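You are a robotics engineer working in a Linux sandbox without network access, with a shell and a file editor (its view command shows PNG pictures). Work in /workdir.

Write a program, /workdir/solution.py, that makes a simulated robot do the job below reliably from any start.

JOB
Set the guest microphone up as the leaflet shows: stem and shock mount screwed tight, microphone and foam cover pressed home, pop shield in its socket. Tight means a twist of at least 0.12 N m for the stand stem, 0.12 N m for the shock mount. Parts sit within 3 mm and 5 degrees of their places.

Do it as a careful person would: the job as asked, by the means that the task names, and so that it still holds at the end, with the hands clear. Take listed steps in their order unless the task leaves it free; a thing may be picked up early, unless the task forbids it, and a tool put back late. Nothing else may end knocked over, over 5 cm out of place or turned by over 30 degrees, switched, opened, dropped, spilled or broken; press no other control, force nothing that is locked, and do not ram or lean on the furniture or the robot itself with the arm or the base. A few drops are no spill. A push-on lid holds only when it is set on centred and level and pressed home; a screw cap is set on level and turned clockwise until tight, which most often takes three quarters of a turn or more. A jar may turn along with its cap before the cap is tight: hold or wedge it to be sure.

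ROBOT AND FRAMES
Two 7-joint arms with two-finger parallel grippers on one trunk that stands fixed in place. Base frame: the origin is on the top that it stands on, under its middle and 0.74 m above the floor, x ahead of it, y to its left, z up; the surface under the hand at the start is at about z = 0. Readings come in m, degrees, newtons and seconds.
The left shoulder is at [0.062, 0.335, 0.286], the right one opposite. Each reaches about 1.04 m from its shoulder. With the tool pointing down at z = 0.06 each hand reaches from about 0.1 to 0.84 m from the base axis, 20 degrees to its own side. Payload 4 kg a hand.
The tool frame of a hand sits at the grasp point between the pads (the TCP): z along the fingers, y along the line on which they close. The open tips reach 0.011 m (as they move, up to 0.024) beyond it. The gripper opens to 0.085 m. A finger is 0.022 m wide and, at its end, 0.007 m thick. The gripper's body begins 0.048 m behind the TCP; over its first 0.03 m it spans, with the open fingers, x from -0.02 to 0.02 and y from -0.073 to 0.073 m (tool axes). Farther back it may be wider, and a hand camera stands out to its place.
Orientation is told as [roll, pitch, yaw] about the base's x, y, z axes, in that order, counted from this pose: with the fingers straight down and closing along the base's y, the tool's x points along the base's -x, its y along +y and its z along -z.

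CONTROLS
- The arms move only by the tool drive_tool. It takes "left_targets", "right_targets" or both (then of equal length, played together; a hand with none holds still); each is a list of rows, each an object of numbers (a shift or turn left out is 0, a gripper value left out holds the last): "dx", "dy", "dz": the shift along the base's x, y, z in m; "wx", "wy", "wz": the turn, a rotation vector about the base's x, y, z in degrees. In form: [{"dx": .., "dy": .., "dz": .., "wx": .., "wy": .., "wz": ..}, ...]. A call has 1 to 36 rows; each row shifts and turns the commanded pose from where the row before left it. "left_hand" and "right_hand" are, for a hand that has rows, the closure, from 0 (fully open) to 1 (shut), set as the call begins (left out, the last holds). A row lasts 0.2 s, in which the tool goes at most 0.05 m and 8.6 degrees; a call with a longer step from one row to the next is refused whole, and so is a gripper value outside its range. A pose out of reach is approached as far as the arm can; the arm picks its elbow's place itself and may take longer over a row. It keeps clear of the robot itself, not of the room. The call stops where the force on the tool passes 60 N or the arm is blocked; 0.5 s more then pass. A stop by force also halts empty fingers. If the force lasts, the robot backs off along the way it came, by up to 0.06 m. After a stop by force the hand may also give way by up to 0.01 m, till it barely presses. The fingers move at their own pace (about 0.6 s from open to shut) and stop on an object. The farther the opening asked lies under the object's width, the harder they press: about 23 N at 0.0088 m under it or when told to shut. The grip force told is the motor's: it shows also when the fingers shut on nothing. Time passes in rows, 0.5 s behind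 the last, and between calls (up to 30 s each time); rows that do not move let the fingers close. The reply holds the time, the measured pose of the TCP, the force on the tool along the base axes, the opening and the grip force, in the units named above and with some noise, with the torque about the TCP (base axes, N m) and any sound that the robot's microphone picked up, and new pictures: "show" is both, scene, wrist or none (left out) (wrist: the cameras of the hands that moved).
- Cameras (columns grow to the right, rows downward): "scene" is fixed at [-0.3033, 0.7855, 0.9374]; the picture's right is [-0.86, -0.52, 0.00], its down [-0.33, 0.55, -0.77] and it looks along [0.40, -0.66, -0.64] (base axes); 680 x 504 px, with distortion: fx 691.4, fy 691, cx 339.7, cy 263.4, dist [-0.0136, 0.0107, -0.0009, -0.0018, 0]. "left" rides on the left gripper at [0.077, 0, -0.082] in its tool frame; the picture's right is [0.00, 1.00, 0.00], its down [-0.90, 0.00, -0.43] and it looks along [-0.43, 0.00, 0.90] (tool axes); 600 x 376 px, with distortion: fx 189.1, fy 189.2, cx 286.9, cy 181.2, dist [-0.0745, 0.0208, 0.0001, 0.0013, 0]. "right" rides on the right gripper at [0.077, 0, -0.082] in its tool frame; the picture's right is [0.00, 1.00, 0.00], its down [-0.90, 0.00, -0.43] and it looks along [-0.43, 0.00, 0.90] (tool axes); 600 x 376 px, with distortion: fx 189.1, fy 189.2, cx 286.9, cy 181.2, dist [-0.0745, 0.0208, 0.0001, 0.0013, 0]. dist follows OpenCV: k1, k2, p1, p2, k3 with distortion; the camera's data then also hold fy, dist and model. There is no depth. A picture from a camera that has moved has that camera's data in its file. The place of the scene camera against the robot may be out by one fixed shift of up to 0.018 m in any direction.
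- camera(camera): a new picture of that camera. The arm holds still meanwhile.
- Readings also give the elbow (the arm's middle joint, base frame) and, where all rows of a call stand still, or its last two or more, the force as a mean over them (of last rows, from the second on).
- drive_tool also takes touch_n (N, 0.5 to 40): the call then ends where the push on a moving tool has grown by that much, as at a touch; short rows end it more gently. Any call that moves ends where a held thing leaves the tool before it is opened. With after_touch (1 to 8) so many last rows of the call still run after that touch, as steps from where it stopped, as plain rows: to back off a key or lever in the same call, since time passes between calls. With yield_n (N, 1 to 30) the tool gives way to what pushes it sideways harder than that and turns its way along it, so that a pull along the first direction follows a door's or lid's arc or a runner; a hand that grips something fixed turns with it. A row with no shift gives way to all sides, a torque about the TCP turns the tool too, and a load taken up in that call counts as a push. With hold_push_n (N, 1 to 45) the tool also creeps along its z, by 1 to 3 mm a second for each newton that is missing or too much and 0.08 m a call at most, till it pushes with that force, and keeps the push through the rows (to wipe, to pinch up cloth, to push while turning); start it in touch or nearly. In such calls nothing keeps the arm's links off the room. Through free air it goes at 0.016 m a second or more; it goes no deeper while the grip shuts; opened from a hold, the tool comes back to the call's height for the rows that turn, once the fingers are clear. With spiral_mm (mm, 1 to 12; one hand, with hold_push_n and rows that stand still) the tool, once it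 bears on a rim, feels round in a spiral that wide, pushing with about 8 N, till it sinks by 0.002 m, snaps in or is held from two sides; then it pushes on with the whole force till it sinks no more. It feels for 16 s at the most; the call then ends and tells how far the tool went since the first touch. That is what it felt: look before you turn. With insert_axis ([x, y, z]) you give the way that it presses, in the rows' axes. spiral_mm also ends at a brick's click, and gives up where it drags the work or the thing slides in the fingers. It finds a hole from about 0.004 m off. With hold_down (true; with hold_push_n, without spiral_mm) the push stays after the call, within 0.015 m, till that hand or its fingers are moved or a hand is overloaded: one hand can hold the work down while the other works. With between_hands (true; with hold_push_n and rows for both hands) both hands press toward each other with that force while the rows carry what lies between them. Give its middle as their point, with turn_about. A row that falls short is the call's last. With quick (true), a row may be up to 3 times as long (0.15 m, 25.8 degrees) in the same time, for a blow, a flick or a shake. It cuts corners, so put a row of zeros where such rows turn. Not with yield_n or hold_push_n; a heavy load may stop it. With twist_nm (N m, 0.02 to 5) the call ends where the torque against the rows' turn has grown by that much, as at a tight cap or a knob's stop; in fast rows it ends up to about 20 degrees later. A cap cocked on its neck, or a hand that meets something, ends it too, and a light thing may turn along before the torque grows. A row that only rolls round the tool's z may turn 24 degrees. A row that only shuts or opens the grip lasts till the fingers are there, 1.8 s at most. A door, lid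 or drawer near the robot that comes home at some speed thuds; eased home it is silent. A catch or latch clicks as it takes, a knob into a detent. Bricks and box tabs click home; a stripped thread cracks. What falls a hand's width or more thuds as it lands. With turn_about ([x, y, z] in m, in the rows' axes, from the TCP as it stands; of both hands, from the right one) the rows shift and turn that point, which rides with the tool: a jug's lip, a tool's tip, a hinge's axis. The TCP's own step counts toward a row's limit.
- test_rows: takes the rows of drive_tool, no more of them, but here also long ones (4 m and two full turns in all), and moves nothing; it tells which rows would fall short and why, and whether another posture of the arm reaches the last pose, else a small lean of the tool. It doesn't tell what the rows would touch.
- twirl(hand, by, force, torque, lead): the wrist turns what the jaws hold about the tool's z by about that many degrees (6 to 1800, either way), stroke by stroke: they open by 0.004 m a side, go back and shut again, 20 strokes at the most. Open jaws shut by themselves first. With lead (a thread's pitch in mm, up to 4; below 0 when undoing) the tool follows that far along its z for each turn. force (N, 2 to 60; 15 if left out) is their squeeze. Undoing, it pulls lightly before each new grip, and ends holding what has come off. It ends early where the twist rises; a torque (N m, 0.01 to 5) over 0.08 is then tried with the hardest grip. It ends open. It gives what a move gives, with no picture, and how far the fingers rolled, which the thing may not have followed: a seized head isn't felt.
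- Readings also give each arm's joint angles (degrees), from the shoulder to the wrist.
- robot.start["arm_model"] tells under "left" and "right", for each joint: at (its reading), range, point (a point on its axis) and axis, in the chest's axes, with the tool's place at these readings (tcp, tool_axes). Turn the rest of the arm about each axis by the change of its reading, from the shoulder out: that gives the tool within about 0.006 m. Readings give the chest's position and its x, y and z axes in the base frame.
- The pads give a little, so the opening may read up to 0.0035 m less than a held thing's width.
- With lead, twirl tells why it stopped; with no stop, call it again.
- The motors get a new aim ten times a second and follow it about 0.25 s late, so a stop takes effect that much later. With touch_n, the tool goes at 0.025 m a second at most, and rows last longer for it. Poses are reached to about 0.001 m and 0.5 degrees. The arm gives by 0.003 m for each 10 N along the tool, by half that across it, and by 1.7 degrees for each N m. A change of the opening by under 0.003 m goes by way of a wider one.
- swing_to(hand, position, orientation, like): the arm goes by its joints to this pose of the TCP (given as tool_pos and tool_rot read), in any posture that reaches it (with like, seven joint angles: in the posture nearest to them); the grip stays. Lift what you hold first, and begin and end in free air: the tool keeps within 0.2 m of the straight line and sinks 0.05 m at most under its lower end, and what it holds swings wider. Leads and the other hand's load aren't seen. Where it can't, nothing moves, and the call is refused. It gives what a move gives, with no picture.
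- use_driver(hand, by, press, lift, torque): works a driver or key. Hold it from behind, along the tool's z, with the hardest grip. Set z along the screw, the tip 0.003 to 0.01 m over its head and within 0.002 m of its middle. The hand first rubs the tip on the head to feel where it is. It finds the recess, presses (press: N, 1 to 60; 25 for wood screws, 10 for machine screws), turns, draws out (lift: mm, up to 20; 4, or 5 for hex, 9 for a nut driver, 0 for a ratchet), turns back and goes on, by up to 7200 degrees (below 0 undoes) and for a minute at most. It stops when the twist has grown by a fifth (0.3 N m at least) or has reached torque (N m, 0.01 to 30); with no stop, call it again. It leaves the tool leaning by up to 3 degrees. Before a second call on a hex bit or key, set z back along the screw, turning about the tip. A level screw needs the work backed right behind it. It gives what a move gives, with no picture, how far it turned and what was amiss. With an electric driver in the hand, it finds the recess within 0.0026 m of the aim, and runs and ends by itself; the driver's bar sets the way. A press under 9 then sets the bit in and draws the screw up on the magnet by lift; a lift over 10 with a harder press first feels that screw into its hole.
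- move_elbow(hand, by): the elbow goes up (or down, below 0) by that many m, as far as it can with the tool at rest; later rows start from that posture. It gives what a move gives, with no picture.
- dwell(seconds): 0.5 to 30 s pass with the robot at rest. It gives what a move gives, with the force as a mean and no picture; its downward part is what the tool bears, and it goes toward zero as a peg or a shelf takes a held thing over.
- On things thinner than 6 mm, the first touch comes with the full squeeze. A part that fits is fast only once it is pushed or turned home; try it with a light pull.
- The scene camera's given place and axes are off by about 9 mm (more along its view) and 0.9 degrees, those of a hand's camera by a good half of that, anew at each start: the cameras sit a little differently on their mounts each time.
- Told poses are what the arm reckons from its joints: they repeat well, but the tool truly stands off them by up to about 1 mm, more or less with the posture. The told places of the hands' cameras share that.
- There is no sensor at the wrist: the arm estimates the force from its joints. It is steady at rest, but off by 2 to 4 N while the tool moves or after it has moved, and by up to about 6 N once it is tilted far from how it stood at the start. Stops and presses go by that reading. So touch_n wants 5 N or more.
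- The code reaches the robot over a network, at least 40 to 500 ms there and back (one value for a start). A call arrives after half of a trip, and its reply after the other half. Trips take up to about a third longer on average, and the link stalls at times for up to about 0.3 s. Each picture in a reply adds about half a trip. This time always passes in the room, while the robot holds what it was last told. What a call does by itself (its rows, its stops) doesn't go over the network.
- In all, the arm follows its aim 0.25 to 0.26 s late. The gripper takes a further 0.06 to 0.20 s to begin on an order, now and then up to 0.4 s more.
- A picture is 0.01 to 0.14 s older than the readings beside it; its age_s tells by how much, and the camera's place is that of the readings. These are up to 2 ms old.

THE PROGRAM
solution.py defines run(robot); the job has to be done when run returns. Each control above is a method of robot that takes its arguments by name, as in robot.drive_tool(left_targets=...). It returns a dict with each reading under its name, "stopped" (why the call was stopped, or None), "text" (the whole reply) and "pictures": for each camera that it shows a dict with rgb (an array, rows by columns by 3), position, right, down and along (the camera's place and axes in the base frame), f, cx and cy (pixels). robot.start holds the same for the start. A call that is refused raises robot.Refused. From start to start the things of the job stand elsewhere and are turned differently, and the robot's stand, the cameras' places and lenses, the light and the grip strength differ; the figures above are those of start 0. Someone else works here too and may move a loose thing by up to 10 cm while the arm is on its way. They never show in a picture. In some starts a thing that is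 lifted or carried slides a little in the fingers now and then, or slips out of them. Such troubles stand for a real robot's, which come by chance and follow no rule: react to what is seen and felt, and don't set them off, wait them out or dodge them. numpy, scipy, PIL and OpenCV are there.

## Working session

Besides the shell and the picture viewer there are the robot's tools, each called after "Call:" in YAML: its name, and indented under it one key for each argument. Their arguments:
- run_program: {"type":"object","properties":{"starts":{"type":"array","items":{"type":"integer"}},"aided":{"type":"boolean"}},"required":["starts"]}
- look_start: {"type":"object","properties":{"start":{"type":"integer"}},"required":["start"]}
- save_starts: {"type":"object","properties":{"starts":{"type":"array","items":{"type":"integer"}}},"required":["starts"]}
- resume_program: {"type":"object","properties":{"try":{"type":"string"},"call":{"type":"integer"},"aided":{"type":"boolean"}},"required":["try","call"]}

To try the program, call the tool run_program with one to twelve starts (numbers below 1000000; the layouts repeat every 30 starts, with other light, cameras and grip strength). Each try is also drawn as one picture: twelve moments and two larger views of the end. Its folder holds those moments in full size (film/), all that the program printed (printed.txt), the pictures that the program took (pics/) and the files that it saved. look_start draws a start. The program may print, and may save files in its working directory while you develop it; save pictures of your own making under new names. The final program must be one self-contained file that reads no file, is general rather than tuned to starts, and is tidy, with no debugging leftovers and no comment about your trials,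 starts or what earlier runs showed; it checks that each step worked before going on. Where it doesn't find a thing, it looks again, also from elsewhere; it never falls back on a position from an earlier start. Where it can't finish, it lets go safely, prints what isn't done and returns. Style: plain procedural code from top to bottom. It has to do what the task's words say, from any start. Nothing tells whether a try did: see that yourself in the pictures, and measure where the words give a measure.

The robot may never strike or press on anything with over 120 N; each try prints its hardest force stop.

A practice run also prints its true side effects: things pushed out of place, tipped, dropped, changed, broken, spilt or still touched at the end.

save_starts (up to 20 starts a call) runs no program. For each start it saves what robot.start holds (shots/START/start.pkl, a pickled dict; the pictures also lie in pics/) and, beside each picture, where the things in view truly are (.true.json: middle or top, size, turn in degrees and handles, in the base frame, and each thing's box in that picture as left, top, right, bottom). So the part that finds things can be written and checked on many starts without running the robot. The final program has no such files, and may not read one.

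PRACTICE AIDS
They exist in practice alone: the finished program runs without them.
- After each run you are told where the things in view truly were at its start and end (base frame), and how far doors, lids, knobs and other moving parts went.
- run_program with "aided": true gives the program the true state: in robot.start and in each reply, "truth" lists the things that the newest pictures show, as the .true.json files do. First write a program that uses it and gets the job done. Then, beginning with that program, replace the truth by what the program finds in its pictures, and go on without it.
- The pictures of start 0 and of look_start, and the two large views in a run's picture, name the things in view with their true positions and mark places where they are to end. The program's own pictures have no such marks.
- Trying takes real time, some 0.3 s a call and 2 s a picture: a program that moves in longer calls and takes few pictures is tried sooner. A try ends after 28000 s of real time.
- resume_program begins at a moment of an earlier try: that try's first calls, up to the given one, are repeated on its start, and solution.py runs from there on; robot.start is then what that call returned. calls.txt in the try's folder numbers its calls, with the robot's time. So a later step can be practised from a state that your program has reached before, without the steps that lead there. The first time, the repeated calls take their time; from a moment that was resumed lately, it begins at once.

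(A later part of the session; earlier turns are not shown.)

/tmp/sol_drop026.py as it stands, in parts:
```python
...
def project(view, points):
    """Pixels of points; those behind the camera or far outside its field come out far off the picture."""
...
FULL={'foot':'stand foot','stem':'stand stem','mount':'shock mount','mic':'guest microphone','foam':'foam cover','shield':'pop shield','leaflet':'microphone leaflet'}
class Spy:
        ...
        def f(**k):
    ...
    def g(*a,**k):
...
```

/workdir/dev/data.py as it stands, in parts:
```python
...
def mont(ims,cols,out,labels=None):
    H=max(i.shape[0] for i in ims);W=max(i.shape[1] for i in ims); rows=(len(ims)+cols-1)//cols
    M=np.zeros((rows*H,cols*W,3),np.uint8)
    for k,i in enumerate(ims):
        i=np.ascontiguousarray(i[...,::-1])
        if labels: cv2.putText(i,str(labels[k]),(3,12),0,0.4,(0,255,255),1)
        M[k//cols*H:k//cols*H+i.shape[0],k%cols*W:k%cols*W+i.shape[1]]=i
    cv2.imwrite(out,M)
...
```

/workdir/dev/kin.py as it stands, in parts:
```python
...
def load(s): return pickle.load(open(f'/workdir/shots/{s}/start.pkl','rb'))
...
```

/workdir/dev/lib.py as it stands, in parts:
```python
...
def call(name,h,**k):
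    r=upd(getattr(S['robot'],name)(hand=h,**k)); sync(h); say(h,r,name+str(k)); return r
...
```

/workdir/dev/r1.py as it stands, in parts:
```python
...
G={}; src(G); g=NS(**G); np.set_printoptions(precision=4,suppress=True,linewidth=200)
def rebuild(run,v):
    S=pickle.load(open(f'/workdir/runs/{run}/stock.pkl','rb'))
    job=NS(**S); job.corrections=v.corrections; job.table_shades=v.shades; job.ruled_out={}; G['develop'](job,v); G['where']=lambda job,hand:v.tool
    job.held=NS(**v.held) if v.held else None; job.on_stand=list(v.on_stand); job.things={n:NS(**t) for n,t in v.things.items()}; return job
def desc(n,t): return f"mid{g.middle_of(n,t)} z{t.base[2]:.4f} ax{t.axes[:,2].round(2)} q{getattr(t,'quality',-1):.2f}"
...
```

```bash
cd /workdir; grep -v '^[0-9]' runs/026_start35/log.txt | sed -n '/TEST DROP mount/,$p' | cut -c1-200 | head -24; grep -n 'show: wrist\|SETBACK in take' runs/026_start35/log.txt | tail -22 | sed 's/F\[[^]]*\] M\[[^]]*\]//' | cut -c1-170 | head -8
```

```text
!! TEST DROP mount [0.241, 0.106, 0.169]
!! SETBACK in travel right : the mount slipped out of the fingers
> regain_footing
> install mount
>> fetch mount
>>> locate mount
  = recognise mount None cpu0.6
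  = recognise mount None cpu1.0
  = recognise mount None cpu0.8
>>>> survey
  = guess_place mount mid[0.084,0.0,0.024] z0.0480 y0.0 t180.0 q-1.00 TRUE [0.086,0.0,0.024] y-169.0 t180 z0.0 cpu3.0
  = recognise mount mid[0.0864,-0.0006,0.024] z0.0480 y0.0 t180.0 q0.88 TRUE [0.086,0.0,0.024] y-169.0 t180 z0.0 cpu0.6
>>> take mount
!! SETBACK in take mount : the mount is no longer where it was
> regain_footing
> install mount
>> fetch mount
>>> locate mount
  = recognise mount mid[0.0863,-0.0009,0.024] z0.0480 y0.0 t180.0 q0.80 TRUE [0.086,0.0,0.024] y-169.0 t180 z0.0 cpu0.7
>>> take mount
!! SETBACK in take mount : the mount is no longer where it was
> regain_footing
> install mount
>> fetch mount
421:331 [831.1] drive r {rows: (1,[0.0,0.0,0.0,0.0,0.0,0.0]),show: wrist} -> p[0.1793,-0.5395,0.3785] r[0.0,-0.1,179.4]  o0.0704 j[-34,-12,21,103,4,88,53]  
431:343 [867.7] drive l {rows: (1,[0.0,0.0,0.0,0.0,0.0,0.0]),show: wrist} -> p[0.2496,0.0805,0.3799] r[0.1,0.0,0.3]  o0.0851 j[44,0,-8,93,0,87,127]  
433:346 [874.2] drive l {rows: (1,[0.0,0.0,0.0,0.0,0.0,0.0]),show: wrist} -> p[0.2395,0.3006,0.3798] r[0.1,0.2,90.1]  o0.0851 j[19,-19,6,108,2,91,77]  
436:350 [882.6] drive l {rows: (1,[0.0,0.0,0.0,0.0,0.0,0.0]),show: wrist} -> p[0.1803,0.5404,0.3798] r[-0.2,0.0,-179.7]  o0.0851 j[-39,-11,16,102,3,88,55]  
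440:354 [894.2] drive l {rows: (1,[0.0,0.0,0.0,0.0,0.0,0.0]),show: wrist} -> p[0.1099,0.0458,0.094] r[0.1,-0.2,60.0]  o0.0851 j[58,23,-28,132,21,30,18]  
445:358 [906.0] drive l {rows: (1,[0.0,0.0,0.0,0.0,0.0,0.0]),show: wrist} -> p[0.1146,-0.0074,0.0735] r[-0.2,-30.1,165.2]  o0.0704 j[54,40,-11,109,-19,53,-35]  
446:!! SETBACK in take mount : the mount is no longer where it was
454:363 [924.3] drive l {rows: (1,[0.0,0.0,0.0,0.0,0.0,0.0]),show: wrist} -> p[0.1121,-0.0446,0.094] r[0.1,0.0,-59.7]  o0.0704 j[80,28,-3,117,3,36,155]  
```

```bash
cd /workdir/dev; cat > r4.py <<'E'
# r4.py RUN name call... : replay the last look (refine of the known place) on recorded views
from r1 import *
run,name=sys.argv[1:3]; ims=[]
for v in load(run):
    if v.call not in map(int,sys.argv[3:]): continue
    job=rebuild(run,v); f=G['refine'](job,[v],name,job.things[name],reaches=(4,2,1.5)); m=G['unscreened'](job,v,[name])
    print(v.call,desc(name,f),np.round(f.match,2),G['contrast'](v,m,name,f,np.zeros((1,3))),'true',v.truth[FULL[name]]['centre'],v.truth[FULL[name]]['tilt'])
    im=cv2.resize((v.rgb*(0.6+0.4*m[...,None])).astype(np.uint8),None,fx=1.2,fy=1.2,interpolation=cv2.INTER_CUBIC)
    for q in G['pixels_of'](v,f,G['outline'](v,name,f)[0]): cv2.circle(im,(int((q[0]+.5)*1.2),int((q[1]+.5)*1.2)),1,(0,255,0),-1)
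    ims.append(im)
mont(ims,2,'/workdir/pics/a.png')
E
python r4.py 026_start35 mount 354 358 363 $(grep -B1 'SETBACK in take mount' ../runs/026_start35/log.txt | grep '^[0-9]' | cut -d' ' -f1 | sed -n 2p)
```

```text
354 mid[ 0.0864 -0.0006  0.024 ] z0.0480 ax[ 0.  0. -1.] q0.88 [0.94] (array([0.3362]), array([0.3362])) true [0.086, 0.0, 0.024] 180
358 mid[ 0.0848 -0.0001  0.024 ] z0.0480 ax[ 0.  0. -1.] q0.20 [0.52] (array([0.0474]), array([0.271])) true [0.086, 0.0, 0.024] 180
363 mid[ 0.0863 -0.0009  0.024 ] z0.0480 ax[ 0.  0. -1.] q0.88 [0.94] (array([0.3275]), array([0.3275])) true [0.086, 0.0, 0.024] 180
369 mid[0.0838 0.0003 0.024 ] z0.0480 ax[ 0.  0. -1.] q0.13 [0.48] (array([0.0238]), array([0.2547])) true [0.086, 0.0, 0.024] 180
```

View /workdir/pics/a.png

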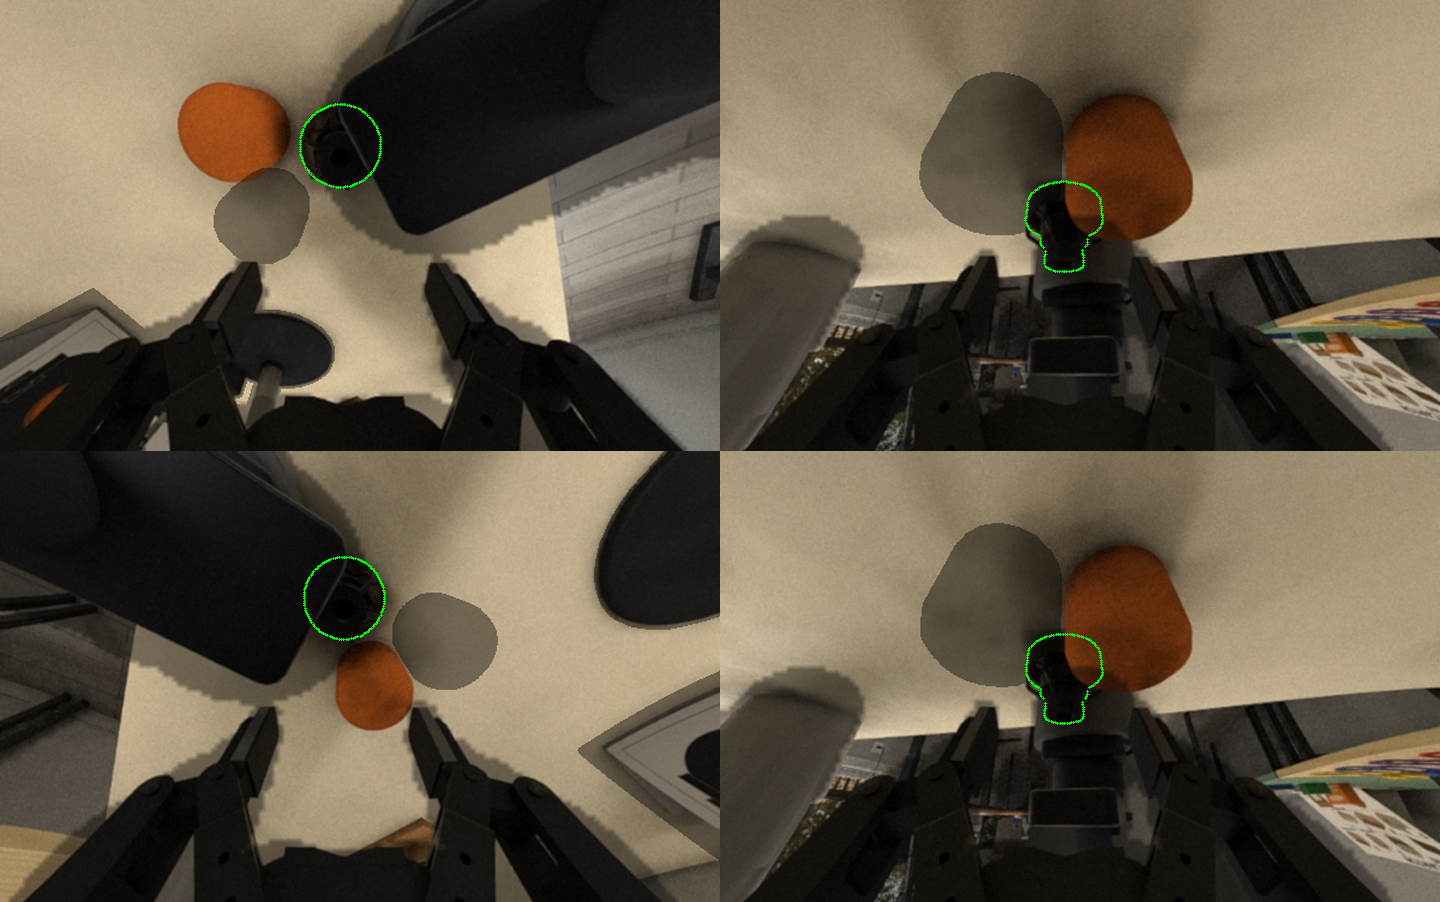

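```bash
cd /workdir; grep -n '' runs/026_start34/log.txt | sed -n '/> hand_over/,$p' | grep 'show: wrist\|stand_in\|SETBACK\|line_up' | sed 's/F\[[^]]*\] M\[[^]]*\]//; s/{rows.*wrist}//' | cut -c1-150 | head -50
```

```text
848:710 [1685.5] drive r  -> p[0.2793,-0.0519,0.2028] r[0.3,-29.4,90.0]  o0.0059 j[36,6,8,132,-47,37,-82]  
857:719 [1718.2] drive l  -> p[0.3148,0.1197,0.2776] r[-64.0,14.7,-26.7]  o0.0451 j[-3,30,0,110,-46,91,-137]  
870:>> line_up
875:738 [1776.0] drive l  -> p[0.2092,-0.3002,0.276] r[-0.1,30.4,118.8]  o0.0101 j[73,30,-13,81,26,43,-37]  
876:  = stand_in True mid[0.2615,-0.2712,0.019] z0.0000 y-151.3 t0.0 q0.91 TRUE [0.261,-0.27,0.019] y-151.0 t0 z0.0 cpu0.1
880:743 [1788.8] drive l  -> p[0.3478,-0.2215,0.2632] r[-0.1,0.4,30.0]  o0.0101 j[62,47,1,43,-1,90,88]  
881:  = stand_in True mid[0.2611,-0.271,0.019] z0.0000 y-151.3 t0.0 q0.92 TRUE [0.261,-0.27,0.019] y-151.0 t0 z0.0 cpu0.1
884:747 [1799.2] drive l  -> p[0.2182,-0.2431,0.3079] r[0.0,0.3,150.0]  o0.0101 j[84,42,26,46,-17,94,-36]  
885:  = stand_in True mid[0.2615,-0.2708,0.019] z0.0000 y-151.3 t0.0 q0.88 TRUE [0.261,-0.27,0.019] y-151.0 t0 z0.0 cpu0.0
888:751 [1812.8] drive l  -> p[0.3474,-0.2205,0.2632] r[0.0,0.1,29.8]  o0.0101 j[65,47,7,44,-5,90,90]  
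889:  = stand_in True mid[0.2609,-0.2711,0.019] z0.0000 y-151.3 t0.0 q0.86 TRUE [0.261,-0.27,0.019] y-151.0 t0 z0.0 cpu0.0
891:754 [1816.8] drive l  -> p[0.3117,-0.1855,0.263] r[-0.1,0.2,59.9]  o0.0101 j[69,38,12,60,-8,82,61]  
892:  = stand_in True mid[0.2614,-0.2712,0.019] z0.0000 y-151.3 t0.0 q0.89 TRUE [0.261,-0.27,0.019] y-151.0 t0 z0.0 cpu0.1
893:!! SETBACK in line_up : the socket does not show
897:>> line_up
899:757 [1822.7] drive l  -> p[0.2091,-0.2986,0.2752] r[0.0,30.4,118.7]  o0.0101 j[99,30,28,83,-9,41,-11]  
900:  = stand_in True mid[0.2619,-0.2711,0.019] z0.0000 y-151.3 t0.0 q0.91 TRUE [0.261,-0.27,0.019] y-151.0 t0 z0.0 cpu0.0
902:760 [1830.7] drive l  -> p[0.3479,-0.2206,0.263] r[0.0,0.2,30.2]  o0.0101 j[64,47,5,44,-4,90,89]  
903:  = stand_in True mid[0.2611,-0.2712,0.019] z0.0000 y-151.3 t0.0 q0.90 TRUE [0.261,-0.27,0.019] y-151.0 t0 z0.0 cpu0.1
906:764 [1840.9] drive l  -> p[0.2172,-0.2428,0.3074] r[-0.1,0.1,149.9]  o0.0101 j[85,43,29,46,-19,95,-35]  
907:  = stand_in True mid[0.2616,-0.271,0.019] z0.0000 y-151.3 t0.0 q0.88 TRUE [0.261,-0.27,0.019] y-151.0 t0 z0.0 cpu0.0
910:768 [1854.3] drive l  -> p[0.3463,-0.22,0.2622] r[-0.2,0.1,29.8]  o0.0101 j[66,46,10,45,-7,89,91]  
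911:  = stand_in True mid[0.261,-0.2711,0.019] z0.0000 y-151.3 t0.0 q0.86 TRUE [0.261,-0.27,0.019] y-151.0 t0 z0.0 cpu0.0
913:771 [1858.3] drive l  -> p[0.3105,-0.1848,0.262] r[-0.1,0.4,59.8]  o0.0101 j[71,38,15,61,-10,82,62]  
914:  = stand_in True mid[0.2615,-0.271,0.019] z0.0000 y-151.3 t0.0 q0.84 TRUE [0.261,-0.27,0.019] y-151.0 t0 z0.0 cpu0.1
915:!! SETBACK in line_up : the socket does not show
920:772 [1859.5] drive l  -> p[0.3105,-0.1848,0.262] r[-0.1,0.4,59.8]  o0.0101 j[71,38,15,61,-10,82,62]  
922:!! SETBACK in set_down : no way to do it within reach
926:>> line_up
929:776 [1867.3] drive l  -> p[0.208,-0.2993,0.2726] r[0.2,30.3,118.9]  o0.0101 j[94,30,21,83,-2,40,-16]  
930:  = stand_in True mid[0.2614,-0.271,0.019] z0.0000 y-151.3 t0.0 q0.90 TRUE [0.261,-0.27,0.019] y-151.0 t0 z0.0 cpu0.0
933:780 [1877.8] drive l  -> p[0.3466,-0.2197,0.2624] r[-0.3,0.3,29.8]  o0.0101 j[63,46,4,45,-3,89,89]  
934:  = stand_in True mid[0.2612,-0.271,0.019] z0.0000 y-151.3 t0.0 q0.87 TRUE [0.261,-0.27,0.019] y-151.0 t0 z0.0 cpu0.1
936:783 [1884.8] drive l  -> p[0.2623,-0.1715,0.2627] r[-0.1,0.3,90.0]  o0.0101 j[76,34,15,69,-8,78,28]  
937:  = stand_in True mid[0.2615,-0.2712,0.019] z0.0000 y-151.3 t0.0 q0.83 TRUE [0.261,-0.27,0.019] y-151.0 t0 z0.0 cpu0.1
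939:786 [1891.6] drive l  -> p[0.2176,-0.2422,0.3078] r[-0.1,0.3,149.7]  o0.0101 j[85,42,29,46,-19,94,-35]  
940:  = stand_in True mid[0.2616,-0.2709,0.019] z0.0000 y-151.3 t0.0 q0.89 TRUE [0.261,-0.27,0.019] y-151.0 t0 z0.0 cpu0.0
943:790 [1905.0] drive l  -> p[0.3455,-0.2196,0.2629] r[-0.4,0.2,30.0]  o0.0101 j[65,46,8,45,-6,89,90]  
944:  = stand_in True mid[0.2612,-0.271,0.019] z0.0000 y-151.3 t0.0 q0.85 TRUE [0.261,-0.27,0.019] y-151.0 t0 z0.0 cpu0.0
945:!! SETBACK in line_up : the socket does not show
949:>> line_up
951:793 [1914.2] drive l  -> p[0.2074,-0.2987,0.2723] r[-0.2,30.4,118.7]  o0.0101 j[98,30,26,83,-6,40,-13]  
952:  = stand_in True mid[0.2616,-0.2714,0.019] z0.0000 y-151.3 t0.0 q0.91 TRUE [0.261,-0.27,0.019] y-151.0 t0 z0.0 cpu0.0
955:797 [1924.5] drive l  -> p[0.3458,-0.2194,0.262] r[-0.3,0.0,29.9]  o0.0101 j[66,46,11,45,-8,89,92]  
956:  = stand_in True mid[0.261,-0.2709,0.019] z0.0000 y-151.3 t0.0 q0.87 TRUE [0.261,-0.27,0.019] y-151.0 t0 z0.0 cpu0.0
960:802 [1935.9] drive l  -> p[0.2158,-0.2408,0.3064] r[-0.2,0.1,149.9]  o0.0101 j[86,42,30,47,-20,94,-34]  
961:  = stand_in True mid[0.2615,-0.2708,0.019] z0.0000 y-151.3 t0.0 q0.89 TRUE [0.261,-0.27,0.019] y-151.0 t0 z0.0 cpu0.0
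963:805 [1942.2] drive l  -> p[0.3065,-0.2411,0.307] r[-0.2,0.3,30.2]  o0.0101 j[68,47,4,34,-4,98,85]  
964:  = stand_in True mid[0.2613,-0.2711,0.019] z0.0000 y-151.2 t0.0 q0.91 TRUE [0.261,-0.27,0.019] y-151.0 t0 z0.0 cpu0.1
967:809 [1950.1] drive l  -> p[0.2068,-0.2982,0.2722] r[-0.1,30.4,118.8]  o0.0101 j[92,29,17,83,2,40,-19]  
```

```bash
cd /workdir/dev; cat > r5.py <<'E'
# r5.py RUN call... : slot heading on recorded views
from r1 import *
run=sys.argv[1]; ims=[]
for v in load(run):
    if v.call not in map(int,sys.argv[2:]): continue
    job=rebuild(run,v); f=G['refine'](job,[v],'foot',job.things['foot']); m=G['unscreened'](job,v,['foot'])
    print(v.call,G['slot_heading'](job,v,f))
    im=cv2.resize(np.clip(255*(v.rgb/255.)**0.6*(0.6+0.4*m[...,None]),0,255).astype(np.uint8),None,fx=3,fy=3,interpolation=cv2.INTER_CUBIC)
    c=(g.project(v,f.base+0.062*f.axes[:,0]+[0,0,0.036])*3).astype(int); cv2.circle(im,(int(c[0]),int(c[1])),28,(0,255,0),1); c=np.clip(c,220,[1580,900])
    ims.append(im[c[1]-220:c[1]+220,c[0]-220:c[0]+220])
mont(ims,3,'/workdir/pics/a.png')
E
python r5.py 026_start34 738 743 747 754 783 805
```

```text
738 (np.float64(287.0), np.float32(0.040686727))
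743 (np.float64(38.0), np.float32(0.05663061))
747 (np.float64(294.0), np.float32(0.09072614))
754 (np.float64(47.0), np.float32(0.049820065))
783 (np.float64(110.0), np.float32(0.037056684))
805 (np.float64(209.0), np.float32(1.2824886))
```

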